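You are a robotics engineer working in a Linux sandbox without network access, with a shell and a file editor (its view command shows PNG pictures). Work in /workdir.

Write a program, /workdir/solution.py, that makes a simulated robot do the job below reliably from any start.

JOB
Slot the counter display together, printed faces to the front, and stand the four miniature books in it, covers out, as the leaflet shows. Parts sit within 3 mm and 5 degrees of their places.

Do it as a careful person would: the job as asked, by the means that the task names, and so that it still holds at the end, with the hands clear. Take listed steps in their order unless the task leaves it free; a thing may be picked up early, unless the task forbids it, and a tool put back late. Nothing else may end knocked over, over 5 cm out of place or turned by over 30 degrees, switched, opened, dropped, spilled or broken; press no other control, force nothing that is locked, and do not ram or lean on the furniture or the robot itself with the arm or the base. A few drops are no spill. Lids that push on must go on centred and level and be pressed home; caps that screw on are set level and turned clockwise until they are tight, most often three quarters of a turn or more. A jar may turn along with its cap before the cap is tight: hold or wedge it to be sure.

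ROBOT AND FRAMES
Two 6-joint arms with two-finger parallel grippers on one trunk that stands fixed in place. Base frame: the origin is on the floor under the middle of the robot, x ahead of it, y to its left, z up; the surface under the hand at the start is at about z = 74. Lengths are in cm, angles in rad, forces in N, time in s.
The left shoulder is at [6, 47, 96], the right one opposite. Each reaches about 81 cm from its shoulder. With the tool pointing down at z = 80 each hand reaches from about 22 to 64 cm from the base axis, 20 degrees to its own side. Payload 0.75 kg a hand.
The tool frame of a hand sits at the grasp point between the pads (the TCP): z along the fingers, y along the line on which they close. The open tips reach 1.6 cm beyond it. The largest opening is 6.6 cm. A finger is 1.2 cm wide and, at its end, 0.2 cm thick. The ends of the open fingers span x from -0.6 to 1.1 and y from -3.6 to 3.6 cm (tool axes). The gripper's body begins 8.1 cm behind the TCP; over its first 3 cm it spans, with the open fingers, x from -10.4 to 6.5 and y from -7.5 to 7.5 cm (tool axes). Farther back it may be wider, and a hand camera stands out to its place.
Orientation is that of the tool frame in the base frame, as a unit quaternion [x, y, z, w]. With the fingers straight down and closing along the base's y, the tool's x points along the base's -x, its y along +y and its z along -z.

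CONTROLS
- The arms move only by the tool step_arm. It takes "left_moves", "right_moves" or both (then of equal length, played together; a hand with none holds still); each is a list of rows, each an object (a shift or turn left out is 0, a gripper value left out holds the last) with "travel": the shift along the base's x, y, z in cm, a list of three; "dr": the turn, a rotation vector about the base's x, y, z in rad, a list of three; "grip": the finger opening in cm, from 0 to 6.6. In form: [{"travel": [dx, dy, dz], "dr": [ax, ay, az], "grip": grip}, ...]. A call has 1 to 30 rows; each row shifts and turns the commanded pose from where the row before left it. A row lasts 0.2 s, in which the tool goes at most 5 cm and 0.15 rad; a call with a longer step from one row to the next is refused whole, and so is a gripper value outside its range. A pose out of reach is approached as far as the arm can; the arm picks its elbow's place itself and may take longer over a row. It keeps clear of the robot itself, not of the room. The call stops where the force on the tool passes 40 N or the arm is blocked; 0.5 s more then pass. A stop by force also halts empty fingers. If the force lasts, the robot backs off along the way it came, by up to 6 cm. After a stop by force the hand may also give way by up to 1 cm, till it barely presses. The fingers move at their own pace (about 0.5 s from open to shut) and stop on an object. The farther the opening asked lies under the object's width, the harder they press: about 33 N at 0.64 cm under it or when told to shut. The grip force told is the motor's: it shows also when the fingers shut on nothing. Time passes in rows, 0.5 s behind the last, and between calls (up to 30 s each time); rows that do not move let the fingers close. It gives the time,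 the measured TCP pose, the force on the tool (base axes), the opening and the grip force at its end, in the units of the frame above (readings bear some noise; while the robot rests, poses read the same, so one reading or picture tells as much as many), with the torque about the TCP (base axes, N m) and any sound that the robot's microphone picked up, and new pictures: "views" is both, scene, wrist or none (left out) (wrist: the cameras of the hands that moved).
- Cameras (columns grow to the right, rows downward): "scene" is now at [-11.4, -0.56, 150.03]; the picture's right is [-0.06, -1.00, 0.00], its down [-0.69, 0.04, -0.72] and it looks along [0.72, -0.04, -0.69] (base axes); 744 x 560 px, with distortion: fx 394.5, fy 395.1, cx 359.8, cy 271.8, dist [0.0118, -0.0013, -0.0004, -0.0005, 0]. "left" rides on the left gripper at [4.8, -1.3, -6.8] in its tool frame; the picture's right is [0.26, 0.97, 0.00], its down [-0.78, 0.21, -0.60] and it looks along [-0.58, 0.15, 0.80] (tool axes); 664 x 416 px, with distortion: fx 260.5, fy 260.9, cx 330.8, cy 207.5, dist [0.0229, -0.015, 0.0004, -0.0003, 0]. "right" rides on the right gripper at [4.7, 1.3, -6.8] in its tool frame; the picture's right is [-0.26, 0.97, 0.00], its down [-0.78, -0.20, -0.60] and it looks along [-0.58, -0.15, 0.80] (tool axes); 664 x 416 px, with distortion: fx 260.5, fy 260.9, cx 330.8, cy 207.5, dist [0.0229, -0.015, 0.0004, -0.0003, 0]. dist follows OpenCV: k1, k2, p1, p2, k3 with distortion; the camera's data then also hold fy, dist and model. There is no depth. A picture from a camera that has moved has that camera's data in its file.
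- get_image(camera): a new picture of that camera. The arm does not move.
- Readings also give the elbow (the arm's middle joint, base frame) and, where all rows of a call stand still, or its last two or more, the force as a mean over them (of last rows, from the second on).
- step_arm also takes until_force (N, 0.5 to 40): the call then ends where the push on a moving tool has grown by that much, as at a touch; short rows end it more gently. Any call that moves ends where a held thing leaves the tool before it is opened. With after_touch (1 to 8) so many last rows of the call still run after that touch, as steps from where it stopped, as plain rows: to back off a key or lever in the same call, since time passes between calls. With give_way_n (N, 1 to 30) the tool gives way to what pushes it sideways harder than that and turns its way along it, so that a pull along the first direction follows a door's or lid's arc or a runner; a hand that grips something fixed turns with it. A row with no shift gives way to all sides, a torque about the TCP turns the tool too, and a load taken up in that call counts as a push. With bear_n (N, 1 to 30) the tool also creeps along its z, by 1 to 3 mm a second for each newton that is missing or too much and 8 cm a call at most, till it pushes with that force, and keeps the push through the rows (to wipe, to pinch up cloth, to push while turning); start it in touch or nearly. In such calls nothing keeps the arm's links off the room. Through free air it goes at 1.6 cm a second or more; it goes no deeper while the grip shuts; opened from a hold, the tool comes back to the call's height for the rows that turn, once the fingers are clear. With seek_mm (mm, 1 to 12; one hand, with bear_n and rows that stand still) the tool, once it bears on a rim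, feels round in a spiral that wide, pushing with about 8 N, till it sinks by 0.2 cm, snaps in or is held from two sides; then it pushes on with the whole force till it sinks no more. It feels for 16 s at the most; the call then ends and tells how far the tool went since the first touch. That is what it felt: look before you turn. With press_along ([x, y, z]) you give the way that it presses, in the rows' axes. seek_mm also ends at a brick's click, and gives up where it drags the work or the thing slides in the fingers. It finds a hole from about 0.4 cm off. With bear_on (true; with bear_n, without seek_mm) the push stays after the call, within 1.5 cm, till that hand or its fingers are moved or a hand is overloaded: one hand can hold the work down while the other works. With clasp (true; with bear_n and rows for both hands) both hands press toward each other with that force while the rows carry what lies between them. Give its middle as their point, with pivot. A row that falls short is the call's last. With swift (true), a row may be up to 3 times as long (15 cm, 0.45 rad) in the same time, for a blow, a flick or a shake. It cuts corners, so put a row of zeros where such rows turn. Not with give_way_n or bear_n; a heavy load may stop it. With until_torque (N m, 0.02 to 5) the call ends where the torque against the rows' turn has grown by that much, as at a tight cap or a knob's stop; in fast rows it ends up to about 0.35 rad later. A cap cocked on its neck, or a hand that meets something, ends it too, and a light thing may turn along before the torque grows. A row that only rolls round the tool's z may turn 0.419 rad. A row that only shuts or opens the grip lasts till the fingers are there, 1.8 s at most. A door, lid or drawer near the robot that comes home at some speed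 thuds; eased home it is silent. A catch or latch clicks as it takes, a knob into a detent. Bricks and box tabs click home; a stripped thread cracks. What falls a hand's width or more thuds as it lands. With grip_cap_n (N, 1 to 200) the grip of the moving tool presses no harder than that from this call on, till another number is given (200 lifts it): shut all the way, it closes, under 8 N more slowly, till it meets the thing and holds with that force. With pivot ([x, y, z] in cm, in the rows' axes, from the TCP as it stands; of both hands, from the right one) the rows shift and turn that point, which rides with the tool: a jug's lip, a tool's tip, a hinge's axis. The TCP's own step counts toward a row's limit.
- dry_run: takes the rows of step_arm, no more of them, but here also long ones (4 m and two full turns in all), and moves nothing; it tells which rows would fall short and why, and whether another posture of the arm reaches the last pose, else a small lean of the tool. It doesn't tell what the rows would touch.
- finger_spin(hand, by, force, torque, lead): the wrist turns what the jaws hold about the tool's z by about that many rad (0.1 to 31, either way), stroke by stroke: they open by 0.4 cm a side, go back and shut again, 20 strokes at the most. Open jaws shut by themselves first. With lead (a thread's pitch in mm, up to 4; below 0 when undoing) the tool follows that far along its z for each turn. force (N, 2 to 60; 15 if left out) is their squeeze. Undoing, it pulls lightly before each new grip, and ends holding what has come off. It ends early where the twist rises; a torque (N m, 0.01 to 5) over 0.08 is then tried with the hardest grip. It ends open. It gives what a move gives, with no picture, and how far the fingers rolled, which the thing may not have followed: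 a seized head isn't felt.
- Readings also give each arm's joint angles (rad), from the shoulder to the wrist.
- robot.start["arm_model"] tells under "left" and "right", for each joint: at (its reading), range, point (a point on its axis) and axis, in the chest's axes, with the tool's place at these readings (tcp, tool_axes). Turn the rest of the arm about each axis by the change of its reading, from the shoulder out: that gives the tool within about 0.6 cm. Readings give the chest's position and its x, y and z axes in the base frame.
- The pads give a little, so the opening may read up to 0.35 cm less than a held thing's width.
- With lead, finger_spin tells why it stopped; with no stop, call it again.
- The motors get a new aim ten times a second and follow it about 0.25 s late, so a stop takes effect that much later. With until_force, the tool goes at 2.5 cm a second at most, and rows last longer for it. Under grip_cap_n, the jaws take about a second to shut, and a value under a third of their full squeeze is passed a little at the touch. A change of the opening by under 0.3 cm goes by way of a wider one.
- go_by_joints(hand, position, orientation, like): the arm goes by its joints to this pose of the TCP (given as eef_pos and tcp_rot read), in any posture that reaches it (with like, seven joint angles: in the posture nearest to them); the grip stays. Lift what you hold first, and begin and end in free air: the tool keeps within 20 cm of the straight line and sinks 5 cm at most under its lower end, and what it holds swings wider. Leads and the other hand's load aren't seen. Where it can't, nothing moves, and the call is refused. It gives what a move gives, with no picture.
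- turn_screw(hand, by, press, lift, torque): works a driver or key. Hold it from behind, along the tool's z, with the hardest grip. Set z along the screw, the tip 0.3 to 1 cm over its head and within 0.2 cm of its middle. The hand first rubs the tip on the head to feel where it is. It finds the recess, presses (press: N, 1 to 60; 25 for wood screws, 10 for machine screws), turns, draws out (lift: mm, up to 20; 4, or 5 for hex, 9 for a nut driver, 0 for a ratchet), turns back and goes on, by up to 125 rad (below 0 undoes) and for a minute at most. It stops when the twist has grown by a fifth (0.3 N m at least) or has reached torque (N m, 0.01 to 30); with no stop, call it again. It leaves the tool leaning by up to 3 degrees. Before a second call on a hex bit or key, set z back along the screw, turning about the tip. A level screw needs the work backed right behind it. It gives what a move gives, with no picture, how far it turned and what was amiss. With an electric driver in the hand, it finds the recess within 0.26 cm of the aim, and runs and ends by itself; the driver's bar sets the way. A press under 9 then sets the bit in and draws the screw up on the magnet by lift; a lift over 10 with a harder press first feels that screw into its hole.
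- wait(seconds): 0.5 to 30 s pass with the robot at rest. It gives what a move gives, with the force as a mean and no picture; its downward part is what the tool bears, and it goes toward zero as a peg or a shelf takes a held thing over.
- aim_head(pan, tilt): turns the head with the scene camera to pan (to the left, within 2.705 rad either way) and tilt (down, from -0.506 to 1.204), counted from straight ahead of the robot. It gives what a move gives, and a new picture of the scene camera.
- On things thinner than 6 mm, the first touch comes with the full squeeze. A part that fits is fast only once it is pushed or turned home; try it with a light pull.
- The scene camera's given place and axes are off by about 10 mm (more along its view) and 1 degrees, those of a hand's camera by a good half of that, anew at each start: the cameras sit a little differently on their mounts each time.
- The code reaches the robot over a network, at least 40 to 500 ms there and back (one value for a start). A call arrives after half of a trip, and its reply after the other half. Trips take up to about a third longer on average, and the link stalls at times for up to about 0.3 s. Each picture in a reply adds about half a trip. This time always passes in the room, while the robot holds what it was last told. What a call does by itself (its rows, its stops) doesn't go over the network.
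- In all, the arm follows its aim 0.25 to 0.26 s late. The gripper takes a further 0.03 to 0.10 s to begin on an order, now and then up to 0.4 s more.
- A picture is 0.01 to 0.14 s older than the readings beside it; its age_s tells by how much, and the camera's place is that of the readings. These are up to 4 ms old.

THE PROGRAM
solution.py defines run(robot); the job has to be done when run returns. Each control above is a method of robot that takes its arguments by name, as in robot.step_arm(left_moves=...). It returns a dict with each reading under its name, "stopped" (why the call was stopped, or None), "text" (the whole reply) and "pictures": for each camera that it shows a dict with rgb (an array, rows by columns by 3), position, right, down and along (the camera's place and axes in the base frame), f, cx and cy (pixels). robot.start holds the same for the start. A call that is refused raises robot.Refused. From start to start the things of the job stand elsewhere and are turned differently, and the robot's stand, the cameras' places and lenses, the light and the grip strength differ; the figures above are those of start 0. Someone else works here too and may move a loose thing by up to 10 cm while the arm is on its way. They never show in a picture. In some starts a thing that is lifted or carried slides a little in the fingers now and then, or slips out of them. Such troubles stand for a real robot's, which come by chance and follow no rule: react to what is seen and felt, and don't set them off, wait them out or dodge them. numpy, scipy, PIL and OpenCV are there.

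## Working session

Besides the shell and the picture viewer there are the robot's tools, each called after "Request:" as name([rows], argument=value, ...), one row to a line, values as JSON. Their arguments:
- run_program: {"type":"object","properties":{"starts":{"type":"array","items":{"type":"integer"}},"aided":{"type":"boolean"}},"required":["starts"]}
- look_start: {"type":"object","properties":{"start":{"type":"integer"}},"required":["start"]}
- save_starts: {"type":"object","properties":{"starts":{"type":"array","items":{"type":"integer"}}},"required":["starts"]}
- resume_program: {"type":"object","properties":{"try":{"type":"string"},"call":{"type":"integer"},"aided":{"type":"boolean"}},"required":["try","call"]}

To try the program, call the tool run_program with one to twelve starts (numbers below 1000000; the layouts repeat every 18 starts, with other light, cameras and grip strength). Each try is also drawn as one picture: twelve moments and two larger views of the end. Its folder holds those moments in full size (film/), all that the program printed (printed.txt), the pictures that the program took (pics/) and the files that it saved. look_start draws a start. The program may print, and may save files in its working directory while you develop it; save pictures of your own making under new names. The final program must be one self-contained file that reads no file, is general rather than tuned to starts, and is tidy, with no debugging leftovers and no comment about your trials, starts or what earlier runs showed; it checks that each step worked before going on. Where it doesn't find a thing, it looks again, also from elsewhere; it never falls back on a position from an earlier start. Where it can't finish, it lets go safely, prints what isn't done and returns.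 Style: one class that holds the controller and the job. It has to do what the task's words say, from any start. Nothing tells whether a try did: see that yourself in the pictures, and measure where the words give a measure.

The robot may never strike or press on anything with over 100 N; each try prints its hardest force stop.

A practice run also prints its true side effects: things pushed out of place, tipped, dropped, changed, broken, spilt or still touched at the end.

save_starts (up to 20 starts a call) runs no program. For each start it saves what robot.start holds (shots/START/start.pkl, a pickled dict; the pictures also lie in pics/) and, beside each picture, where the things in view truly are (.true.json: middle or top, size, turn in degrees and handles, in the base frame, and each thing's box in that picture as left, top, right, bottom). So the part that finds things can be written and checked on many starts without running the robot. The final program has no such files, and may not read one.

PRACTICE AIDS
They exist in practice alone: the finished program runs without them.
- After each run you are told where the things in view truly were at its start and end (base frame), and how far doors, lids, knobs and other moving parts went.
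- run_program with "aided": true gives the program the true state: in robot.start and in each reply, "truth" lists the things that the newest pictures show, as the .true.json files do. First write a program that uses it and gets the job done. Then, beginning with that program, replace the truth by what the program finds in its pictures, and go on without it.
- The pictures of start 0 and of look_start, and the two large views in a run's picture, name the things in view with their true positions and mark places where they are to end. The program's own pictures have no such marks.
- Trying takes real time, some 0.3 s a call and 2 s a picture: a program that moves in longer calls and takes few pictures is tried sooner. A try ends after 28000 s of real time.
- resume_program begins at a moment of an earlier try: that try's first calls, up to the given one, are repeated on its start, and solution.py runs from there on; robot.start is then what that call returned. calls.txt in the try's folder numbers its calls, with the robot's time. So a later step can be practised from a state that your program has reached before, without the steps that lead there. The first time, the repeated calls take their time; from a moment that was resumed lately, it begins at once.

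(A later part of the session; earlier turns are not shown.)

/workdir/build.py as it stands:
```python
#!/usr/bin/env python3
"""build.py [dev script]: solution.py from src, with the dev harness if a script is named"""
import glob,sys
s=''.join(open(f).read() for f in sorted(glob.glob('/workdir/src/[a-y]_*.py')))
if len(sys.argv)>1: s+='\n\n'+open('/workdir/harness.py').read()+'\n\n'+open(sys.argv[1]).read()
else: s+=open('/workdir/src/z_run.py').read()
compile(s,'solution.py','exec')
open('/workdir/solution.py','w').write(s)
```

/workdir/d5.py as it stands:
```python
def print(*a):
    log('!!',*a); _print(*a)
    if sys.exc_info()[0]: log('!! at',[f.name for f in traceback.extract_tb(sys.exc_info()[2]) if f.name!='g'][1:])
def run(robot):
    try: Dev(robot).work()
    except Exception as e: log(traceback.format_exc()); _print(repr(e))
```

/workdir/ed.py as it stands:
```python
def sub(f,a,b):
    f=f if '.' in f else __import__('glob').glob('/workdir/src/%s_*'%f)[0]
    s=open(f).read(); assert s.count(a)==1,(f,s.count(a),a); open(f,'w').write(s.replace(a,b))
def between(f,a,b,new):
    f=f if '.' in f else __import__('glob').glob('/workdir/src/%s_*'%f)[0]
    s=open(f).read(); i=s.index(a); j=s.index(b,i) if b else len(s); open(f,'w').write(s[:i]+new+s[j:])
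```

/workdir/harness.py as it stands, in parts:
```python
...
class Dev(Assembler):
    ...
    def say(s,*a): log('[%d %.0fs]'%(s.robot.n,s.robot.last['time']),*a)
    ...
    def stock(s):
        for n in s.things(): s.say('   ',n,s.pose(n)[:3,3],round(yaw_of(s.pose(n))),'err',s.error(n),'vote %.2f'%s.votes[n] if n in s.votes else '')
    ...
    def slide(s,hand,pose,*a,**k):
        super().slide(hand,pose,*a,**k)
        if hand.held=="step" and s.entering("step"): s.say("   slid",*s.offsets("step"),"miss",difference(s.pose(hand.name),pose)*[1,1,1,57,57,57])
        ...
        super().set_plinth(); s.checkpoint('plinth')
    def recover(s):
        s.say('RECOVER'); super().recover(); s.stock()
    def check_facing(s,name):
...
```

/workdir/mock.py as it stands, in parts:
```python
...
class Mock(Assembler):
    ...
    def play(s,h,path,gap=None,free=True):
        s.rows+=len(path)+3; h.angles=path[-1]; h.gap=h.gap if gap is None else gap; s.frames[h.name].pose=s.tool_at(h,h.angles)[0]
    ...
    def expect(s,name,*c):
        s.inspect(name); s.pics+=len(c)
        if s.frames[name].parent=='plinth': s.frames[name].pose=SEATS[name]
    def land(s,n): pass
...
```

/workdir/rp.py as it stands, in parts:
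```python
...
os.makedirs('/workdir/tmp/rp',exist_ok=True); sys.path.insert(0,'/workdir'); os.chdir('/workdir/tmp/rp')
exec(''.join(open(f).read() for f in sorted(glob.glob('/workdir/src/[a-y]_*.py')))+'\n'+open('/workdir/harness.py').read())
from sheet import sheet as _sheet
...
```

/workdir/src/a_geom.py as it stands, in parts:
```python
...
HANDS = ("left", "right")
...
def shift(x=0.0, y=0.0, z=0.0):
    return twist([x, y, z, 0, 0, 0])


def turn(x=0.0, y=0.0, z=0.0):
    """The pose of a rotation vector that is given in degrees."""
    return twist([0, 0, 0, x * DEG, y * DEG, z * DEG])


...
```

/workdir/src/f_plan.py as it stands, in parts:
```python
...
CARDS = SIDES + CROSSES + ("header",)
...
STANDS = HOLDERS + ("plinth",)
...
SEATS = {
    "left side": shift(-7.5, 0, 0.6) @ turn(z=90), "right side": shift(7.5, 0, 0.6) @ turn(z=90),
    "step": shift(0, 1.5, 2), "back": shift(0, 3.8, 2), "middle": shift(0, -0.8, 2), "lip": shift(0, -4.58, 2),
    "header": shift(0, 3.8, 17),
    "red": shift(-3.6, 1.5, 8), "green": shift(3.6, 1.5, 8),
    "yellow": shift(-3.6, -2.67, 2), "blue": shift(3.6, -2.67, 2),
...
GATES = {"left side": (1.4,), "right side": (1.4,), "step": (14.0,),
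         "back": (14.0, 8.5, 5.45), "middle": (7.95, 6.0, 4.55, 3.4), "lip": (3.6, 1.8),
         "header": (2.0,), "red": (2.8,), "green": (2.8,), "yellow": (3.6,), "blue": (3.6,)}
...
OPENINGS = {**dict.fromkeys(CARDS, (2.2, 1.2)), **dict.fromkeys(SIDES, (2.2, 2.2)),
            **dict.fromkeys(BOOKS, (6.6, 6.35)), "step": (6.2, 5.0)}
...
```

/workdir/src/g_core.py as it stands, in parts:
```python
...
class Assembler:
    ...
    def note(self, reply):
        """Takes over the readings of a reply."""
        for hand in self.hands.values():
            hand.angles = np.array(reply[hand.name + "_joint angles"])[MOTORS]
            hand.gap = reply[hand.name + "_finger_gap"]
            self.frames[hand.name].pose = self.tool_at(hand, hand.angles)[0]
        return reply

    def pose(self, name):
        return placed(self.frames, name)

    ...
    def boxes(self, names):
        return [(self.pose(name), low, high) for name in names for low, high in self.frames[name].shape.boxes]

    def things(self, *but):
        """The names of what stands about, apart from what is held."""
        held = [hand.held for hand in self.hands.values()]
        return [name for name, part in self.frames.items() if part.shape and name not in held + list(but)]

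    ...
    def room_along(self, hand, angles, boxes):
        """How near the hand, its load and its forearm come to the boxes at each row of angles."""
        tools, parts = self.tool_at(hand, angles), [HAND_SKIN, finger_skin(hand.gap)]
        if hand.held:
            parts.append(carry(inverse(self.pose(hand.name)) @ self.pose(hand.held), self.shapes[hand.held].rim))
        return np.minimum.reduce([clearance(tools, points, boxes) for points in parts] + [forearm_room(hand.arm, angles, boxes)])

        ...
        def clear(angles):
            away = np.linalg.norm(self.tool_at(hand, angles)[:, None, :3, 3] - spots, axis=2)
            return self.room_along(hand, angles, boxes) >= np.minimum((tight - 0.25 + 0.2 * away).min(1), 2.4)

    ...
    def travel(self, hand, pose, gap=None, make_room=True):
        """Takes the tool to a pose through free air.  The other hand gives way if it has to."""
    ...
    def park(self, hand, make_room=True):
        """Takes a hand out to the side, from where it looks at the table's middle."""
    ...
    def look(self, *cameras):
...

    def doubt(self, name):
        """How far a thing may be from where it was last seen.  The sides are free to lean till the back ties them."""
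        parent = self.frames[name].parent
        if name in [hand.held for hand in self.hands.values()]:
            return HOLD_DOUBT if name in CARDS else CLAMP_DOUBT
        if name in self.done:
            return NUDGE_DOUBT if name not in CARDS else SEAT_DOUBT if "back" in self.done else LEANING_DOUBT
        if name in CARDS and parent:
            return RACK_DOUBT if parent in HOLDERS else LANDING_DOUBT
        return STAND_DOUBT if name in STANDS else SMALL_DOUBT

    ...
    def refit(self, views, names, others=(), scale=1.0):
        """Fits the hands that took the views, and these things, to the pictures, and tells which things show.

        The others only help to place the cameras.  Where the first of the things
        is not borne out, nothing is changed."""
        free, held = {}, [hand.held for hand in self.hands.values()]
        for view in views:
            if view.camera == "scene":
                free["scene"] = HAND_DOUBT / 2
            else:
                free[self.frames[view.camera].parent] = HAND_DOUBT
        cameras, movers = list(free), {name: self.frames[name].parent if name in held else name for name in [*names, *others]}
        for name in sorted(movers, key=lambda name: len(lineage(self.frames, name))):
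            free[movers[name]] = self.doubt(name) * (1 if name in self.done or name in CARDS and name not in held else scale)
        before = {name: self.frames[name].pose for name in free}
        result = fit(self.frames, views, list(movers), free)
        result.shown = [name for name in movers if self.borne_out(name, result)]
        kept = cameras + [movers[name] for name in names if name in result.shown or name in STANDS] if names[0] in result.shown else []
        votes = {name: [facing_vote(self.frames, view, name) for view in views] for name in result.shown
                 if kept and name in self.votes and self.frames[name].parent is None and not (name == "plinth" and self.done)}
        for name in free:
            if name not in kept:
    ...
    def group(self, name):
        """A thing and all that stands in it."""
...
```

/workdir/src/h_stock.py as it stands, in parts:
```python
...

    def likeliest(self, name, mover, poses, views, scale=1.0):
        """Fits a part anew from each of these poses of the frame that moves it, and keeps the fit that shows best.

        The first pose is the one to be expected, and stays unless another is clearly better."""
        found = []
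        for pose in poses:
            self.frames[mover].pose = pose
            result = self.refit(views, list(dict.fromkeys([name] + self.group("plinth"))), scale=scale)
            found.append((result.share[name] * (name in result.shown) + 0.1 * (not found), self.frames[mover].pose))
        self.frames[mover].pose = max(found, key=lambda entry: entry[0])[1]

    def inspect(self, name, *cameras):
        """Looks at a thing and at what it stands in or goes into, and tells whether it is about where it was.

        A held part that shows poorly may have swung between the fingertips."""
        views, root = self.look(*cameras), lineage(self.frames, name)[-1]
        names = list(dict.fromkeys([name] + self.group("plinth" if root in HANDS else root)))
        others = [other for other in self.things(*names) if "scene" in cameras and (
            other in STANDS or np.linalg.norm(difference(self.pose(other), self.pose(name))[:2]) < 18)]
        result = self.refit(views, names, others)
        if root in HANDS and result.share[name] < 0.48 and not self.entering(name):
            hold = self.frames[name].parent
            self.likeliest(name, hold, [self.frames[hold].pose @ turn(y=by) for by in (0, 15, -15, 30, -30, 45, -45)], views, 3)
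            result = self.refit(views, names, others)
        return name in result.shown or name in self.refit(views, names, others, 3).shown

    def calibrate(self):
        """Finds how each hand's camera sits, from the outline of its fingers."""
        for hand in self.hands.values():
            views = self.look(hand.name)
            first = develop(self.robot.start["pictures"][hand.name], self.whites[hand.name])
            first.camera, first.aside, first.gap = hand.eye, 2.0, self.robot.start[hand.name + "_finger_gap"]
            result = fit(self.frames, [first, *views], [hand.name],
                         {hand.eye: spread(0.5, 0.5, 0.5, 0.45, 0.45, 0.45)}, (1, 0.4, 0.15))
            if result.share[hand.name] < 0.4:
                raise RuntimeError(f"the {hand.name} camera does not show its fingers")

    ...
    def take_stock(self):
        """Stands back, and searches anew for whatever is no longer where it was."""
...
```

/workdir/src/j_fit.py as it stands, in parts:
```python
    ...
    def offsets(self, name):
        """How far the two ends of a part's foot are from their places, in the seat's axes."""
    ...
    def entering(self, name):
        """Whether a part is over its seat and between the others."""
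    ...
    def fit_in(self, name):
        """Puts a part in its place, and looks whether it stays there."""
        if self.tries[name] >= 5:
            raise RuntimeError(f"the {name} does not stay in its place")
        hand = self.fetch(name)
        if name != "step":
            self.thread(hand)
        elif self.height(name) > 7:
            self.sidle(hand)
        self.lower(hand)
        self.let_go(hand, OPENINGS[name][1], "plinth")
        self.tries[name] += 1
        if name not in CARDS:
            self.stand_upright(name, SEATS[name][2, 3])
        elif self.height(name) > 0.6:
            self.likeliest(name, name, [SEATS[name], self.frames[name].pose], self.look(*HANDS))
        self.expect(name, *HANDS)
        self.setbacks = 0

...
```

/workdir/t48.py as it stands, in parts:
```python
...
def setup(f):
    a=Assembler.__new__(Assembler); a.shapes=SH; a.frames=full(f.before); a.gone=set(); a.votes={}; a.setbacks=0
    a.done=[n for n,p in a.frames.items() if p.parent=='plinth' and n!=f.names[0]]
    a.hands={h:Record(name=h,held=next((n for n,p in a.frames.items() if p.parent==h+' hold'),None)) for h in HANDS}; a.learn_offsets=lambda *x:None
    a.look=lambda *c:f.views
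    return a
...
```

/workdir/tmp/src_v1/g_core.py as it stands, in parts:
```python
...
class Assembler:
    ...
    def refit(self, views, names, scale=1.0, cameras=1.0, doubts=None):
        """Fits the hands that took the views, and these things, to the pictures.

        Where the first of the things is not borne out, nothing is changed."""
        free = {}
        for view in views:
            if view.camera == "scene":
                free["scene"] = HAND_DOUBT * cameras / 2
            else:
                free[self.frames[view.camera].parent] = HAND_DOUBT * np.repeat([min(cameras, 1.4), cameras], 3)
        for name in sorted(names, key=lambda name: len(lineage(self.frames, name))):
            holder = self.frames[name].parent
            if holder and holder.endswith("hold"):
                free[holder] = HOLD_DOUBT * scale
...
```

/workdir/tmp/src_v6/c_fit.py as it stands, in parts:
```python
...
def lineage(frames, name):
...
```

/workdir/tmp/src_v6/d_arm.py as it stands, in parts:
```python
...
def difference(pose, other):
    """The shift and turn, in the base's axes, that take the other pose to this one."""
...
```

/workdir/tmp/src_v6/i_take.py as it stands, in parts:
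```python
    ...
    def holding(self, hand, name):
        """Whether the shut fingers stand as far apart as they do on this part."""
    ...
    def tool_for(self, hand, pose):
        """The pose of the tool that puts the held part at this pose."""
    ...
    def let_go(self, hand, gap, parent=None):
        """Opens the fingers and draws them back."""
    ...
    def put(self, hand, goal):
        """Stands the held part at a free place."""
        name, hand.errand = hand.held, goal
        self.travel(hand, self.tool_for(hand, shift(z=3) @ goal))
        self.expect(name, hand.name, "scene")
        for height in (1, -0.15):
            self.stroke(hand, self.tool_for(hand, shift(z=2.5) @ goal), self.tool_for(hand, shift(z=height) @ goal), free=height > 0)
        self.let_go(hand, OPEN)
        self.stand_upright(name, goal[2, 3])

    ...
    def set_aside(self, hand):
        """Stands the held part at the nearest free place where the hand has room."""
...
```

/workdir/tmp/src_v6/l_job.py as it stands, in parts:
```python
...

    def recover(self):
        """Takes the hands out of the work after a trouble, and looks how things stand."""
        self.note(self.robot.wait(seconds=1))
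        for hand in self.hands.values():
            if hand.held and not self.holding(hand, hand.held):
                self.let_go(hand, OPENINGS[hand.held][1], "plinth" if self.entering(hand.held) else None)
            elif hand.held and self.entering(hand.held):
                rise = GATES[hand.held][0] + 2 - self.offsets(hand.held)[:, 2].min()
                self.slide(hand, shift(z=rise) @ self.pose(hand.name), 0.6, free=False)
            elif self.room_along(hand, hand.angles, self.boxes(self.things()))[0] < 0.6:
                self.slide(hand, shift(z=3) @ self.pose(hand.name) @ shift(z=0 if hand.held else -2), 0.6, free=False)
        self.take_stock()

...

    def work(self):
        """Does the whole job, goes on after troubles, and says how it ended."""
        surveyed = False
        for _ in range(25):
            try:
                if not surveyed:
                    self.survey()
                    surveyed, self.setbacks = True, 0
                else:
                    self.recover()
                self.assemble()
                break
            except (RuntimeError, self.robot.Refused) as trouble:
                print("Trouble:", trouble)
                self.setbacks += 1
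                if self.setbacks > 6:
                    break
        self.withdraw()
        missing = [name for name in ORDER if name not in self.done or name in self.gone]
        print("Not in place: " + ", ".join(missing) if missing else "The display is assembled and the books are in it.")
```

View /workdir/tmp/a.png

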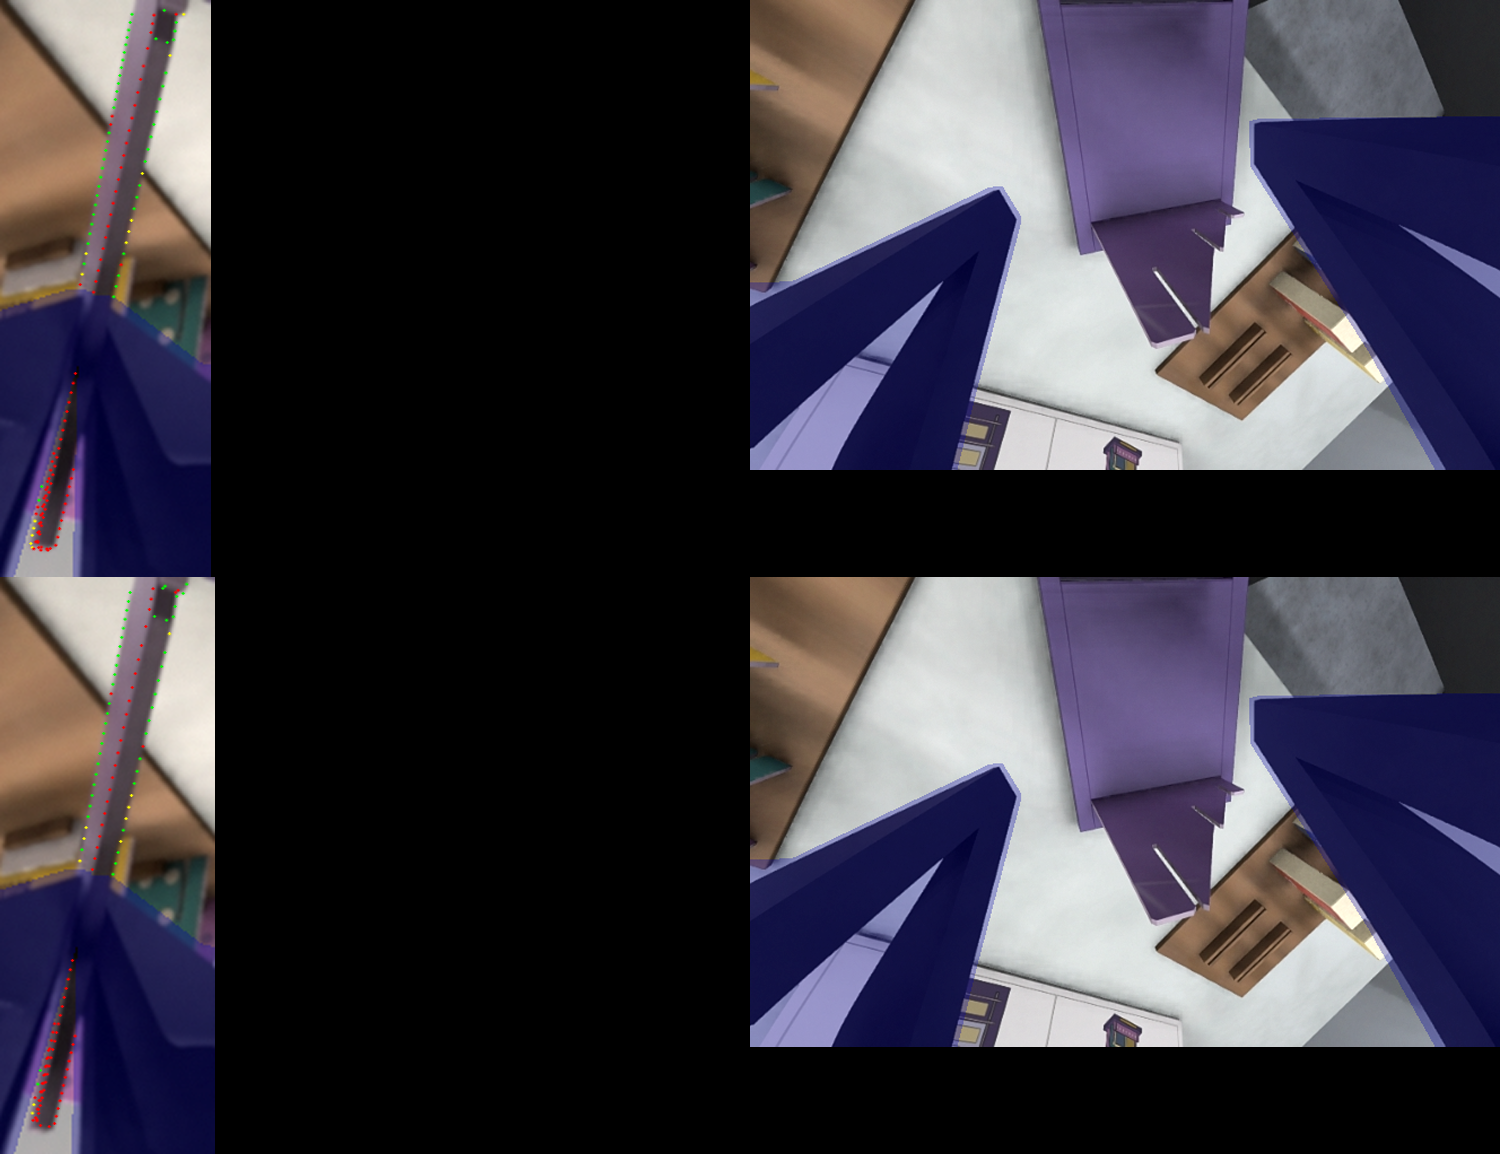

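```bash
cd /workdir; python3 - <<'EOF'
from ed import *
sub('h','''self.group("plinth"))), scale=scale)''','''self.group("plinth"))), scale=scale if found else 1)''')
sub('h','''(0, 15, -15, 30, -30, 45, -45)''','''(0, 12, -12, 28, -28, 44, -44)''')
# D
sub('i','''        self.travel(hand, self.tool_for(hand, shift(z=3) @ goal))
        self.expect(name, hand.name, "scene")
''','''        self.travel(hand, self.tool_for(hand, shift(z=3) @ goal))
        if not self.inspect(name, hand.name, "scene") and not self.holding(hand, name):
            raise RuntimeError(f"the {name} has slipped out of the fingers")
''')
between('l','    def recover(self','    def work(self','''    def back_out(self):
        """Takes the hands, with what they still hold, out of the work."""
        self.note(self.robot.wait(seconds=1))
        for hand in self.hands.values():
            if hand.held and not self.holding(hand, hand.held):
                self.let_go(hand, OPENINGS[hand.held][1], "plinth" if self.entering(hand.held) else None)
            elif hand.held and self.entering(hand.held):
                rise = GATES[hand.held][0] + 2 - self.offsets(hand.held)[:, 2].min()
                self.slide(hand, shift(z=rise) @ self.pose(hand.name), 0.6, free=False)
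            elif self.room_along(hand, hand.angles, self.boxes(self.things()))[0] < 0.6:
                self.slide(hand, shift(z=3) @ self.pose(hand.name) @ shift(z=0 if hand.held else -2), 0.6, free=False)

    def withdraw(self):
        """Sets down whatever is still held, and takes the hands clear."""
        with suppress(RuntimeError, self.robot.Refused):
            self.back_out()
        for hand in self.hands.values():
            with suppress(RuntimeError, self.robot.Refused):
                if hand.held:
                    self.set_aside(hand)
                self.park(hand)

''')
sub('l','''                    self.recover()
''','''                    self.back_out()
                    self.take_stock()
''')
sub('harness.py','''    def recover(s):
        s.say('RECOVER'); super().recover(); s.stock()''','''    def take_stock(s):
        s.say('RECOVER'); super().take_stock(); s.stock()''')
EOF
python3 t48.py; cat t38.py; python3 t38.py '027'; W=170 ./lg2 027_start83 'TAKE left side' | grep -vE 'fit#|stroke' | head -60
```

```text
027_start94 28 step True [-2.64 -0.01 -1.95 -0.4  32.03 -0.37] was [0. 0. 0. 0. 0. 0.] 0.8209564621384079 6.045053958892822
026_start71 93 green True [ 0.02 -0.2   0.14 -2.01 -0.53  0.17] was [ 0.02 -0.13  0.12 -1.44 -0.28 -0.02] 0.3976077644192443 11.861336469650269
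026_start82 94 green True [-0.04 -0.12  0.33 -0.57  0.44  0.2 ] was [-0.02 -0.12  0.36 -0.57  0.18  0.16] 0.55844750342431 2.2873990535736084
024_start60 31 right side True [-1.   -0.67  0.1  -1.13  4.16  0.72] was [-0.34 -0.61 -0.22 -0.98  1.66  0.52] 0.4200643130711147 5.150368690490723
026_start73 17 right side True [ 0.83  0.14 -0.02  0.82 -5.97 -0.41] was [ 0.71  0.    0.03 -0.4  -4.44 -0.28] 0.43653301570726477 5.836126089096069
import glob,re,sys
for run in sys.argv[1:]:
  for d in sorted(glob.glob('runs/%s_start*'%run)):
    L=open(d+'/log.txt').read().splitlines()
    s=''
    for n in ('left side','right side','step','back','middle','lip','header'):
        s+=' %s %d/%d'%(n[:5],sum(('PUSHED' in l and ' '+n+' ends' in l) for l in L),sum('LINED '+n in l for l in L))
    H=[l for l in L if 'LINED header' in l]
    T=[l for l in L if 'TAKE header' in l]
    print(d[5:],s,'|',T[0].split('header')[1] if T else '',' '.join('%s/%s'%(re.search(r'lean (\S+)',l)[1],(re.search(r'tilt (\S+)',l) or [0,'-'])[1]) for l in H[:7]))
027_start31  left  2/1 right 2/1 step 1/1 back 4/1 middl 5/1 lip 3/1 heade 4/3 |  cost 0.7 tilt 20 0.5/2 -0.2/3 0.3/2
027_start64  left  2/1 right 2/1 step 1/1 back 4/1 middl 5/1 lip 3/1 heade 9/8 |  cost 0.7 tilt 20 -0.4/2 0.1/2 1.6/0 -0.3/3 -0.7/3 -0.5/3 0.4/2
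027_start83  left  2/1 right 6/5 step 2/1 back 5/2 middl 5/1 lip 3/1 heade 2/1 |  cost 0.3 tilt 10 -0.4/1
027_start84  left  2/1 right 2/1 step 1/1 back 4/1 middl 5/1 lip 3/1 heade 2/1 |  cost 0.0 tilt 0 0.2/3
027_start86  left  2/1 right 2/1 step 1/1 back 6/3 middl 5/1 lip 3/1 heade 2/1 |  cost 0.7 tilt 20 0.9/2
027_start91  left  2/1 right 2/1 step 1/4 back 0/0 middl 0/0 lip 0/0 heade 0/0 |  
027_start93  left  2/1 right 3/2 step 1/1 back 6/3 middl 5/1 lip 3/1 heade 7/6 |  cost 0.0 tilt 0 -0.1/3 -0.3/2 -0.5/2 -0.1/2 0.2/2 0.8/1
027_start94  left  2/1 right 3/2 step 2/1 back 5/2 middl 5/1 lip 3/1 heade 14/13 |  cost 0.0 tilt 0 0.1/2 -0.2/3 0.3/2 -0.8/3 -0.8/2 -0.3/2 -0.0/3
027_start96  left  2/1 right 2/1 step 1/1 back 4/1 middl 5/1 lip 3/1 heade 2/1 |  cost 0.3 tilt 0 -0.0/3
027_start97  left  6/5 right 2/1 step 1/1 back 4/1 middl 5/1 lip 3/1 heade 6/5 |  cost 0.0 tilt 0 -0.5/2 -0.7/1 -0.2/1 -0.4/1 -0.3/1
027_start98  left  2/1 right 2/1 step 2/1 back 5/2 middl 5/1 lip 3/1 heade 11/10 |  cost 0.3 tilt 10 -0.3/3 1.3/1 1.1/1 1.6/1 1.4/1 -0.7/3 -0.1/2
027_start99  left  2/1 right 2/1 step 2/1 back 4/1 middl 5/1 lip 3/1 heade 8/7 |  cost 0.0 tilt 0 0.2/2 1.1/0 0.6/1 1.4/0 -0.1/2 0.2/2 0.2/1
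[26 73s] TAKE left side cost 1.6 tilt 40
[33 89s] THRUST l miss [. -.14 .05] rot [-.4 -.1 .2]
[34 90s] gap left .0 -> .17
[36 99s] reckon left [. 0 . -3. 0 .]
[43 113s] LINED left side ends [-.08 .01 1.87] [-.08 .02 1.88] lean -.2 mid [-.08 .04 1.88] true [.04 -.06 1.9] yaw 1 tilt 0 Fz 1.1
[44 118s] THRUST l miss [.13 0 .36] rot [-.3 -.3 -.1]
[45 122s] wiggle .25 [.07 0 .51] [.07 -.02 .56]
[47 122s] PUSHED to .80 left side ends [-.09 .02 .64] [-.1 -.19 .55] lean -.9 mid [-.03 .03 .59] true [.09 .03 .6] yaw 0 tilt 0 Fz .2
[48 125s] THRUST l miss [.06 .01 .08] rot [.3 -.1 -.8]
[50 125s] PUSHED to -.10 left side ends [. -.04 .08] [. -.16 .02] lean .1 mid [.04 -.11 .05] true [.12 -.11 .] yaw 0 tilt 1 Fz 3.5
[52 129s] gap left 2.2 -> 2.2
[55 132s] FREE fault .02 left side ends [-.02 -.01 .02] [-.02 -.08 -.02] lean -.7 mid [.01 .05 .] true [. .08 .] yaw 0 tilt 0 Fz -1.0
[55 132s] == checkpoint left side
[56 137s] reckon right [. 2. 0 11. 0 -12.]
[56 137s] TAKE right side cost 1.2 tilt 30
[57 141s] reckon left [. 0 . -2. 0 5.]
[63 153s] THRUST l miss [.06 .01 -.01] rot [.1 -.2 .1]
[64 154s] gap left .0 -> .17
[74 176s] LINED right side ends [0 .06 1.82] [0 .06 1.82] lean .4 mid [0 .01 1.82] true [-.04 .06 1.8] yaw 0 tilt 0 Fz 1.0
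[75 182s] THRUST l miss [.15 0 .09] rot [.4 -.2 .1]
[77 182s] PUSHED to .80 right side ends [-.1 -.01 1.25] [-.1 .05 1.] lean .3 mid [.06 -.03 1.12] true [.18 .04 1.1] yaw 0 tilt 2 Fz 2.7
[82 191s] LINED right side ends [-.01 .06 1.7] [-.01 .05 1.66] lean -.1 mid [.01 .07 1.68] true [.1 .09 1.6] yaw 0 tilt 0 Fz .6
[83 197s] THRUST l miss [.44 .02 .51] rot [-.2 -.7 -.1]
[85 197s] PUSHED to .80 right side ends [.13 -.06 1.53] [.13 .02 1.34] lean .1 mid [.25 -.03 1.43] true [.24 .13 1.4] yaw 0 tilt 1 Fz 7.1
[89 205s] LINED right side ends [-.04 .09 1.65] [-.04 .02 1.59] lean -.2 mid [0 .08 1.62] true [.01 .14 1.5] yaw 0 tilt 1 Fz .6
[90 210s] THRUST l miss [.38 .01 .53] rot [.1 -.7 -.2]
[91 214s] wiggle .25 [.36 -.02 .74] [.36 -.06 .9]
[93 214s] PUSHED to .80 right side ends [-.03 -.1 1.11] [-.03 0 .79] lean .5 mid [.18 -.12 .95] true [.18 .04 .9] yaw 0 tilt 2 Fz 3.3
[99 227s] LINED right side ends [.17 .12 1.61] [.17 .13 1.77] lean -.3 mid [.07 .17 1.69] true [.06 .23 1.6] yaw 0 tilt 1 Fz .4
[100 233s] THRUST l miss [.45 .17 .64] rot [-.2 -.7 .]
[102 233s] PUSHED to .80 right side ends [.25 .23 1.45] [.25 .19 1.44] lean .0 mid [.25 .2 1.45] true [.29 .21 1.4] yaw 0 tilt 0 Fz 6.7
[117 263s] LINED right side ends [.02 .07 1.83] [.02 -.01 1.83] lean .2 mid [.02 0 1.83] true [.01 .14 1.8] yaw 0 tilt 0 Fz 1.1
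[118 269s] THRUST l miss [.09 .04 .07] rot [. -.2 .2]
[120 269s] PUSHED to .80 right side ends [.01 -.07 .72] [.01 .01 .71] lean .2 mid [.02 -.06 .72] true [-.04 .06 .7] yaw 0 tilt 0 Fz .8
[121 273s] THRUST l miss [-.04 -.06 .1] rot [0 .2 .2]
[123 273s] PUSHED to -.10 right side ends [.04 -.11 -.01] [.04 -.02 .08] lean -.2 mid [-.01 -.04 .04] true [.01 .14 .] yaw 0 tilt 0 Fz 1.3
[125 277s] gap left 2.2 -> 2.2
[128 279s] FREE fault .05 right side ends [-.01 -.09 .02] [-.01 -.01 .06] lean .1 mid [-.04 -.07 .04] true [-.04 .06 .] yaw 0 tilt 0 Fz -1.2
[128 279s] == checkpoint right side
[129 286s] reckon left [-5. 0 . 0 -3. -5.]
[129 286s] TAKE step cost 1.0 tilt 0
[130 290s] reckon right [. 0 2. -2. -7. .]
[137 306s] THRUST r miss [.06 -.01 .17] rot [-.2 0 -.2]
[138 307s] gap right .0 -> 3.89
[141 320s] reckon right [3. 0 25. 0 -11. 3.]
[142 326s] reckon left [. 0 -1. -8. 0 .]
[149 337s] slid [-.48 -2.92 11.54] [-.57 -1.39 11.38] miss [.08 .2 .54 .61 -.29 .11]
[152 341s] slid [.36 -2.9 11.64] [.27 -1.36 11.39] miss [.12 .19 .58 .79 -.61 .17]
[153 344s] slid [.25 -2.99 9.34] [.17 -1.45 9.12] miss [.18 .32 .5 .81 -.49 .15]
[156 348s] slid [-.25 -2.21 8.37] [-.25 -2.09 8.19] miss [.12 .18 .46 .71 -.37 .48]
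[159 353s] slid [-.34 -.24 2.58] [-.34 -.21 2.39] miss [.12 .25 .46 .69 -.43 .22]
[165 364s] LINED step ends [-.24 .01 .65] [-.24 .07 .44] lean .2 mid [-.2 .03 .54] true [-.29 -.04 .6] yaw -180 tilt 1 Fz .6
[166 369s] THRUST r miss [-.07 -.13 .07] rot [.2 .4 .7]
[168 369s] PUSHED to -.10 step ends [-.15 -.21 .09] [-.15 -.05 -.03] lean .2 mid [-.12 -.14 .03] true [-.17 -.23 .1] yaw -179 tilt 0 Fz 1.4
[169 375s] THRUST r miss [-.17 -.07 .1] rot [.1 .6 .8]
[171 375s] PUSHED to -.10 step ends [-.08 -.06 .05] [-.08 .1 -.09] lean .0 mid [-.05 .02 -.02] true [-.07 -.06 .] yaw -179 tilt 0 Fz .8
[173 379s] gap right 5.0 -> 4.99
[176 381s] FREE fault .10 step ends [-.05 -.09 -.01] [-.05 .04 -.01] lean .0 mid [-.05 -.02 -.01] true [-.07 -.06 .] yaw -179 tilt 0 Fz -2.2
[176 381s] == checkpoint step
[177 387s] reckon left [. 0 . 0 . 4.]
```

```bash
cd /workdir; python3 - <<'EOF'
from ed import *
between('h','    def likeliest(self','    def calibrate(self','''    def likeliest(self, views, names, others, poses, enough):
        """Fits the first of the things from one after another of these poses, till enough of it shows.

        The first pose is the one to be expected, and stays unless another is clearly
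        better.  The best fit is kept, and the answer is whether it is borne out."""
        name, found = names[0], []
        for pose in poses:
            self.frames[self.mover(name)].pose = pose
            result = self.refit(views, names, others, 3 if found else 1)
            share = result.share[name] * (name in result.shown)
            found.append((share + 0.1 * (not found), share > 0, self.frames[self.mover(name)].pose))
            if share > enough:
                break
        _, shown, self.frames[self.mover(name)].pose = max(found, key=lambda entry: entry[0])
        return shown

    def inspect(self, name, *cameras):
        """Looks at a thing and at what it stands in or goes into, and tells whether it is about where it was.

        A held part that shows poorly in free air may have swung between the fingertips."""
        views, root = self.look(*cameras), lineage(self.frames, name)[-1]
        names = list(dict.fromkeys([name] + self.group("plinth" if root in HANDS else root)))
        others = [other for other in self.things(*names) if "scene" in cameras and (
            other in STANDS or np.linalg.norm(difference(self.pose(other), self.pose(name))[:2]) < 18)]
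        swings = (15, -15, 30, -30, 45, -45) if root in HANDS and not self.entering(name) else ()
        poses = [self.frames[self.mover(name)].pose @ turn(y=by) for by in (0, 0, *swings)]
        return self.likeliest(views, names, others, poses, 0.48 * bool(swings))

''')
sub('j','''self.likeliest(name, name, [SEATS[name], self.frames[name].pose], self.look(*HANDS))''','''self.likeliest(self.look(*HANDS), [name, "plinth", *self.done], [], [SEATS[name], self.frames[name].pose], 1.0)''')
sub('g','''        free, held = {}, [hand.held for hand in self.hands.values()]
''','''        free = {}
''')
sub('g','''        cameras, movers = list(free), {name: self.frames[name].parent if name in held else name for name in [*names, *others]}
''','''        cameras, movers = list(free), {name: self.mover(name) for name in [*names, *others]}
''')
sub('g','''(1 if name in self.done or name in CARDS and name not in held else scale)''','''(1 if name in self.done or movers[name] in CARDS else scale)''')
sub('g','''        if name in [hand.held for hand in self.hands.values()]:
            return HOLD''','''        if self.mover(name) != name:
            return HOLD''')
sub('g','''    def doubt(self, name):''','''    def mover(self, name):
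        """The frame by which a thing is moved in a fit: its own, or for a held one that between the fingertips."""
        return next((hand.hold for hand in self.hands.values() if hand.held == name), name)

    def doubt(self, name):''')
sub('t48.py','Record(name=h,','Record(name=h,hold=h+" hold",')
sub('t37.py','Record(name=h,','Record(name=h,hold=h+" hold",')
EOF
python3 t48.py;  W=170 ./lg2 027_start83 'TAKE right side' | head -64 | tail -48
```

```text
027_start94 28 step True [-2.63 -0.01 -1.94 -0.36 32.04 -0.36] was [0. 0. 0. 0. 0. 0.] 0.8178046973975929 5.661851167678833
026_start71 93 green True [ 0.01 -0.16  0.13 -1.69 -0.25  0.05] was [ 0.02 -0.13  0.12 -1.44 -0.28 -0.02] 0.3890325585190131 16.672183513641357
026_start82 94 green True [-0.04 -0.12  0.33 -0.57  0.44  0.2 ] was [-0.02 -0.12  0.36 -0.57  0.18  0.16] 0.55844750342431 3.0820541381835938
024_start60 31 right side True [-0.39 -0.63 -0.18 -1.11  1.9   0.52] was [-0.34 -0.61 -0.22 -0.98  1.66  0.52] 0.43767044760964136 6.493547439575195
026_start73 17 right side True [ 0.62  0.01 -0.33 -0.02 -1.43 -0.15] was [ 0.71  0.    0.03 -0.4  -4.44 -0.28] 0.5708149996670809 1.6071290969848633
[78 186s] stroke l miss [.21 -.01 .03] rot [-.1 -.2 .1]
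[79 189s] stroke l miss [-.03 .06 -.07] rot [. 0 .2]
[80 191s] stroke l miss [.04 -.01 -.06] rot [-.1 0 .2]
[82 191s] fit#17 left+right right side 192/0.59 moved [-.03 .03 -.11 -.06 .12 -.16] err [.07 .19 .08] .2 .9s
[82 191s] LINED right side ends [-.01 .06 1.7] [-.01 .05 1.66] lean -.1 mid [.01 .07 1.68] true [.1 .09 1.6] yaw 0 tilt 0 Fz .6
[83 197s] THRUST l miss [.44 .02 .51] rot [-.2 -.7 -.1]
[85 197s] fit#18 left+right right side 205/0.56 moved [-.32 0 .13 .29 1.6 .32] err [.02 .16 .03] .5 .8s
[85 197s] PUSHED to .80 right side ends [.13 -.06 1.53] [.13 .02 1.34] lean .1 mid [.25 -.03 1.43] true [.24 .13 1.4] yaw 0 tilt 1 Fz 7.1
[86 202s] stroke l miss [.02 .12 -.08] rot [.4 .3 -.]
[87 205s] stroke l miss [.04 .05 -.25] rot [. 0 .1]
[89 205s] fit#19 left+right right side 228/0.64 moved [-.07 -.02 .02 -.25 .29 -.28] err [.08 .21 .12] -.1 .7s
[89 205s] LINED right side ends [-.04 .09 1.65] [-.04 .02 1.59] lean -.2 mid [0 .08 1.62] true [.01 .14 1.5] yaw 0 tilt 1 Fz .6
[90 210s] THRUST l miss [.38 .01 .53] rot [.1 -.7 -.2]
[91 214s] wiggle .25 [.36 -.02 .74] [.36 -.06 .9]
[93 214s] fit#20 left+right right side 183/0.62 moved [-.45 .06 .14 .46 2.29 .33] err [.02 .24 .05] .5 .8s
[93 214s] PUSHED to .80 right side ends [-.03 -.1 1.11] [-.03 0 .79] lean .5 mid [.18 -.12 .95] true [.18 .04 .9] yaw 0 tilt 2 Fz 3.3
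[94 219s] stroke l miss [-.05 .2 -.15] rot [0 .4 .1]
[95 222s] stroke l miss [.16 .08 .25] rot [. -.3 .2]
[96 224s] stroke l miss [.08 .11 .08] rot [.1 -.2 .2]
[97 227s] stroke l miss [.01 .22 -.12] rot [.2 0 .4]
[99 227s] fit#21 left+right right side 236/0.64 moved [.19 -.1 -.04 -.54 -.84 -.27] err [.12 .26 .09] .2 1.6s
[99 227s] LINED right side ends [.17 .12 1.61] [.17 .13 1.77] lean -.3 mid [.07 .17 1.69] true [.06 .23 1.6] yaw 0 tilt 1 Fz .4
[100 233s] THRUST l miss [.45 .17 .64] rot [-.2 -.7 .]
[102 233s] fit#22 left+right right side 205/0.61 moved [-.17 .03 .01 .25 .78 -.21] err [.15 .29 .05] -.0 1.0s
[102 233s] PUSHED to .80 right side ends [.25 .23 1.45] [.25 .19 1.44] lean .0 mid [.25 .2 1.45] true [.29 .21 1.4] yaw 0 tilt 0 Fz 6.7
[103 238s] stroke l miss [.08 .11 -.04] rot [-.3 -.2 .3]
[104 240s] stroke l miss [.07 .08 .13] rot [-.1 -.1 -.]
[105 243s] stroke l miss [.05 .21 .1] rot [.2 .1 -.1]
[106 246s] stroke l miss [.12 .16 .09] rot [.6 -.3 -.2]
[108 246s] fit#23 left+right right side 238/0.64 moved [.05 .05 -.04 .03 -.26 .39] err [.12 .18 .] .4 1.6s
[109 250s] stroke l miss [-.01 .13 .02] rot [.1 .1 -.1]
[110 253s] stroke l miss [.03 .07 .07] rot [.2 -.1 -.3]
[111 256s] stroke l miss [.01 .16 .02] rot [.4 .2 -.2]
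[112 258s] stroke l miss [.2 .12 .01] rot [.6 -.4 -.5]
[114 258s] fit#24 left+right right side 240/0.56 moved [.01 .06 0 .12 -.05 .01] err [.06 .21 .06] .6 1.0s
[115 263s] stroke l miss [-.07 .02 -.16] rot [.1 .2 -.2]
[117 263s] fit#25 left+right right side 236/0.65 moved [.08 .01 .14 .13 -.2 -.1] err [.01 .18 .03] -.2 1.1s
[117 263s] LINED right side ends [.02 .07 1.83] [.02 -.01 1.83] lean .2 mid [.02 0 1.83] true [.01 .14 1.8] yaw 0 tilt 0 Fz 1.1
[118 269s] THRUST l miss [.09 .04 .07] rot [. -.2 .2]
[120 269s] fit#26 left+right right side 181/0.63 moved [-.09 -.02 -.15 .16 .25 .14] err [.09 .18 .02] .5 1.3s
[120 269s] PUSHED to .80 right side ends [.01 -.07 .72] [.01 .01 .71] lean .2 mid [.02 -.06 .72] true [-.04 .06 .7] yaw 0 tilt 0 Fz .8
[121 273s] THRUST l miss [-.04 -.06 .1] rot [0 .2 .2]
[123 273s] fit#27 left+right right side 164/0.61 moved [.12 -.02 .04 -.16 -.63 .24] err [. .18 .04] .6 1.6s
[123 273s] PUSHED to -.10 right side ends [.04 -.11 -.01] [.04 -.02 .08] lean -.2 mid [-.01 -.04 .04] true [.01 .14 .] yaw 0 tilt 0 Fz 1.3
[125 277s] gap left 2.2 -> 2.2
[128 279s] fit#28 left+right right side 235/0.65 moved [-.06 .01 -.02 .32 .18 -.15] err [.05 .21 .04] .4 2.5s
[128 279s] FREE fault .05 right side ends [-.01 -.09 .02] [-.01 -.01 .06] lean .1 mid [-.04 -.07 .04] true [-.04 .06 .] yaw 0 tilt 0 Fz -1.2
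[128 279s] == checkpoint right side
```

```bash
cd /workdir; cat mock.py | head -70; python3 mock.py "m.assemble(); m.withdraw()" 1 10 2>&1 | tail -20
```

```text
"""kinematic dry run of the plan on the true layouts"""
exec(open('/workdir/rp.py').read().split("if __name__")[0])
def truth_frames(things):
    fr={}
    for t in things:
        n=t['name']
        if 'book' in n: k=n.split()[0]; yaw=t['yaw']+90
        elif n in NAMES and NAMES[n] in STANDS+('step',): k=NAMES[n]; yaw=t['yaw']
        else: continue
        fr[k]=frame(shift(*t['centre'])@turn(z=yaw)@shift(z=-t['size'][2]/2),None,SH[k])
    for c,(h,p) in RACKS.items(): fr[c]=frame(p,h,SH[c])
    return fr
import collections; T=collections.Counter()
class Mock(Assembler):
    def __init__(s,n):
        d=pickle.load(open(f'/workdir/shots/{n}/start.pkl','rb'))
        super().__init__(Record(start=d,Refused=ValueError)); s.rows=0; s.pics=0; s.out=[]
        s.frames.update(truth_frames(json.load(open(f'/workdir/shots/{n}/pics/000_scene.true.json'))['things']))
        s.votes=dict.fromkeys(s.votes,9.); s.front=22.5 if n in(7,9) else 32.5 if n in(1,4,8,10,11,14) else 27.5
        for h in s.hands.values():
            v=develop(d['pictures'][h.name],np.ones(3)); s.lenses[h.name]=Record(size=v.size,focal=v.focal,centre=v.centre,dist=v.dist)
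            s.play(h,s.angles_for(h,shift(32,38*h.side,101)@turn(z=-62*h.side)@turn(y=-33)@DOWN)[0])
    def play(s,h,path,gap=None,free=True):
        s.rows+=len(path)+3; h.angles=path[-1]; h.gap=h.gap if gap is None else gap; s.frames[h.name].pose=s.tool_at(h,h.angles)[0]
    def send(s,h,aims,gap=None): s.rows+=len(aims)+2
    def stroke(s,h,start,end,*a,**k):
        s.play(h,s.path_for(h,[start,*line(start,end,.28)]))
    def route(s,*a):
        t=time.time(); r=super().route(*a); T['route']+=time.time()-t; return r
    def turn_book(s,n): s.out.append('TURN'); super().turn_book(n)
    def put(s,h,g):
        s.out.append('put %s %.0f'%((g[:2,3]-s.pose(h.held)[:2,3]).round(),yaw_of(g))); super().put(h,g)
    def expect(s,name,*c):
        s.inspect(name); s.pics+=len(c)
        if s.frames[name].parent=='plinth': s.frames[name].pose=SEATS[name]
    def land(s,n): pass
    def set_gap(s,h,g): h.gap=g if g>0 else s.width
    def inspect(s,name,*c,**k):
        s.width=2.3 if name=='plinth' else 4 if name=='step' else 5.6 if name in BOOKS else .25; return True
    def choose(s,hand,name,*a,**k):
        t=time.time(); g=super().choose(hand,name,*a,**k); T['choose']+=time.time()-t; return g
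    def take(s,hand,name,g):
        s.out.append('%s:%.1f t%.0f'%(name[:4],g.cost,np.arccos(-g.taking[2,2])/DEG)); super().take(hand,name,g)
    def drag(s,path):
        y=yaw_of(s.pose('plinth')); super().drag(path); s.out.append('drag %.0f r%.1f'%(wrap(yaw_of(s.pose('plinth'))-y),s.plinth_room(path).min()))
if __name__=='__main__':
    import traceback
    for n in map(int,sys.argv[2:] or range(18)):
        m=Mock(n); t=time.time()
        try: exec(sys.argv[1])
        except RuntimeError as e: m.out.append('FAIL %s @%s'%(e,[f.name for f in traceback.extract_tb(e.__traceback__)][2:]))
        print(n,m.pose('plinth')[:2,3],'%.0fs %dp %.0fcpu'%(m.rows*.2,m.pics,time.time()-t),' | '.join(m.out))
Traceback (most recent call last):
  File "/workdir/mock.py", line 50, in <module>
    try: exec(sys.argv[1])
         ~~~~^^^^^^^^^^^^^
  File "<string>", line 1, in <module>
  File "<string>", line 2042, in assemble
  File "<string>", line 1958, in fit_in
  File "<string>", line 1272, in look
AttributeError: 'types.SimpleNamespace' object has no attribute 'get_image'
```

```bash
cd /workdir; python3 - <<'EOF'
from ed import *
sub('mock.py',"    def land(s,n): pass\n","    def likeliest(s,*a): pass\n    def look(s,*a): pass\n")
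sub('mock.py',"Record(start=d,Refused=ValueError)","Record(start=d,Refused=ValueError,wait=lambda **k:None)")
sub('mock.py',"    def play(s,h","    def note(s,r):\n        if r: super().note(r)\n    def play(s,h")
EOF
(python3 mock.py "m.assemble(); m.withdraw()" 0 1 2 3 4 5 6 7 8 > tmp/m1.txt 2>&1 &  python3 mock.py "m.assemble(); m.withdraw()" 9 10 11 12 13 14 15 16 17 > tmp/m2.txt 2>&1; wait); cat tmp/m1.txt tmp/m2.txt | cut -c1-330; ./build.py d5.py
```

```text
0 [36.  -6.1] 504s 190p 21cpu step:0.0 t0 | put [  6. -28.] -87 | drag 40 r3.0 | left:1.2 t30 | righ:1.2 t30 | step:0.7 t0 | back:1.5 t30 | midd:0.0 t0 | lip:2.2 t0 | head:0.0 t0 | red:0.9 t35 | yell:2.0 t35 | gree:1.5 t35 | blue:2.0 t35
1 [39.   0.8] 469s 192p 21cpu drag 77 r1.2 | drag 50 r2.2 | left:0.8 t20 | righ:0.8 t20 | step:1.9 t10 | back:5.5 t46 | midd:1.4 t10 | lip:2.6 t10 | head:0.7 t20 | red:0.9 t35 | yell:2.6 t25 | blue:2.2 t30 | gree:2.7 t25
2 [36.   -3.35] 514s 190p 21cpu step:0.0 t0 | put [  4. -22.] -95 | drag 109 r2.4 | left:0.8 t20 | righ:0.8 t20 | step:0.7 t0 | back:0.8 t20 | midd:0.0 t0 | lip:2.2 t0 | head:0.3 t10 | yell:2.2 t30 | gree:0.9 t35 | blue:2.2 t30 | red:1.5 t35
3 [36. -9.] 531s 196p 30cpu step:0.0 t0 | put [  8. -27.] -77 | drag -124 r2.0 | left:1.2 t30 | righ:1.6 t40 | step:0.7 t0 | back:0.0 t0 | midd:0.0 t0 | lip:2.2 t0 | head:0.0 t0 | yell:2.0 t35 | gree:0.9 t35 | blue:2.0 t35 | TURN | red:0.0 t0 | put [-0. -0.] -100 | red:1.5 t35
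4 [ 41.  -10.2] 429s 186p 19cpu drag 39 r2.4 | left:2.1 t40 | righ:2.2 t40 | step:1.0 t0 | back:6.6 t18 | midd:0.0 t0 | lip:2.2 t0 | head:0.0 t0 | red:0.9 t35 | yell:2.0 t35 | gree:1.5 t35 | blue:2.0 t35
5 [36.  -6.2] 502s 192p 30cpu drag -134 r2.0 | drag -36 r2.0 | left:1.2 t30 | righ:1.2 t30 | step:0.7 t0 | back:1.1 t20 | midd:0.0 t0 | lip:2.2 t0 | head:0.0 t0 | red:0.9 t35 | yell:2.0 t35 | gree:1.5 t35 | blue:2.0 t35
6 [36.   -6.25] 469s 186p 25cpu drag -87 r3.9 | left:1.2 t30 | righ:1.2 t30 | step:0.7 t0 | back:1.0 t30 | midd:0.0 t0 | lip:2.2 t0 | head:0.0 t0 | red:0.9 t35 | yell:2.5 t35 | gree:1.5 t35 | blue:2.0 t35
7 [36.  -6.1] 494s 190p 28cpu step:0.0 t0 | put [  4. -28.] -80 | drag -34 r3.7 | left:1.2 t30 | righ:1.2 t30 | step:0.7 t0 | back:0.3 t10 | midd:0.0 t0 | lip:2.2 t0 | head:0.0 t0 | red:0.9 t35 | yell:2.0 t35 | gree:1.5 t35 | blue:2.0 t35
8 [41.   -6.25] 497s 190p 27cpu step:0.0 t0 | put [ 2. -4.] -80 | drag -61 r2.3 | left:1.6 t40 | righ:1.6 t40 | step:1.0 t0 | back:6.8 t25 | midd:0.4 t10 | lip:2.2 t0 | head:0.3 t10 | red:0.9 t35 | yell:2.6 t25 | gree:2.0 t25 | blue:2.0 t35
9 [36.  -3.7] 464s 186p 19cpu drag 64 r2.4 | left:0.8 t20 | righ:0.8 t20 | step:0.7 t0 | back:0.3 t10 | midd:0.0 t0 | lip:2.2 t0 | head:0.3 t10 | red:0.9 t35 | yell:2.2 t30 | gree:1.5 t35 | blue:2.1 t35
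10 [41.   -1.85] 455s 186p 20cpu drag -9 r2.4 | left:1.2 t30 | righ:1.0 t20 | step:1.8 t10 | back:5.7 t46 | midd:0.3 t10 | lip:2.6 t10 | head:0.7 t20 | red:0.9 t35 | yell:2.0 t35 | gree:1.5 t35 | blue:2.0 t35
11 [41.   -5.95] 467s 186p 22cpu drag 9 r2.4 | left:1.6 t40 | righ:1.4 t30 | step:0.9 t0 | back:1.9 t45 | midd:0.3 t10 | lip:2.2 t0 | head:0.3 t10 | red:0.9 t35 | yell:2.0 t35 | gree:1.5 t35 | blue:2.0 t35
12 [36.   -5.95] 469s 186p 25cpu drag 172 r2.2 | left:1.2 t30 | righ:1.2 t30 | step:0.7 t0 | back:2.6 t21 | midd:0.0 t0 | lip:2.2 t0 | head:0.0 t0 | red:0.9 t35 | yell:2.2 t35 | gree:2.0 t35 | blue:2.0 t35
13 [36.    3.95] 500s 190p 22cpu step:0.0 t0 | put [  4. -14.] -91 | drag -141 r1.7 | left:0.4 t10 | righ:0.4 t10 | step:2.9 t20 | back:1.0 t30 | midd:1.3 t10 | lip:3.0 t20 | head:0.7 t20 | red:0.9 t35 | yell:2.2 t30 | gree:1.5 t35 | blue:2.2 t30
14 [39.    3.35] 470s 186p 25cpu drag 31 r1.9 | left:0.8 t20 | righ:0.4 t10 | step:3.1 t20 | back:1.5 t45 | midd:1.9 t10 | lip:3.0 t20 | head:1.0 t30 | red:0.9 t35 | yell:2.2 t30 | gree:1.5 t35 | blue:2.2 t30
15 [36.   -5.95] 473s 186p 26cpu drag 119 r2.2 | left:1.2 t30 | righ:1.2 t30 | step:0.7 t0 | back:0.5 t10 | midd:0.0 t0 | lip:2.2 t0 | head:0.0 t0 | yell:2.0 t35 | gree:0.9 t35 | blue:2.0 t35 | red:2.0 t25
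16 [36.  -3.2] 496s 190p 27cpu step:0.0 t0 | put [  6. -27.] -87 | drag -85 r1.6 | left:0.8 t20 | righ:0.8 t20 | step:0.7 t0 | back:1.0 t30 | midd:0.0 t0 | lip:2.2 t0 | head:0.3 t10 | red:0.9 t35 | yell:2.2 t30 | gree:1.5 t35 | blue:2.2 t30
17 [36.   -6.25] 474s 186p 28cpu drag -86 r4.0 | left:1.2 t30 | righ:1.2 t30 | step:0.7 t0 | back:1.3 t30 | midd:0.0 t0 | lip:2.2 t0 | head:0.0 t0 | red:0.9 t35 | yell:2.0 t35 | gree:1.4 t35 | blue:2.0 t35
```

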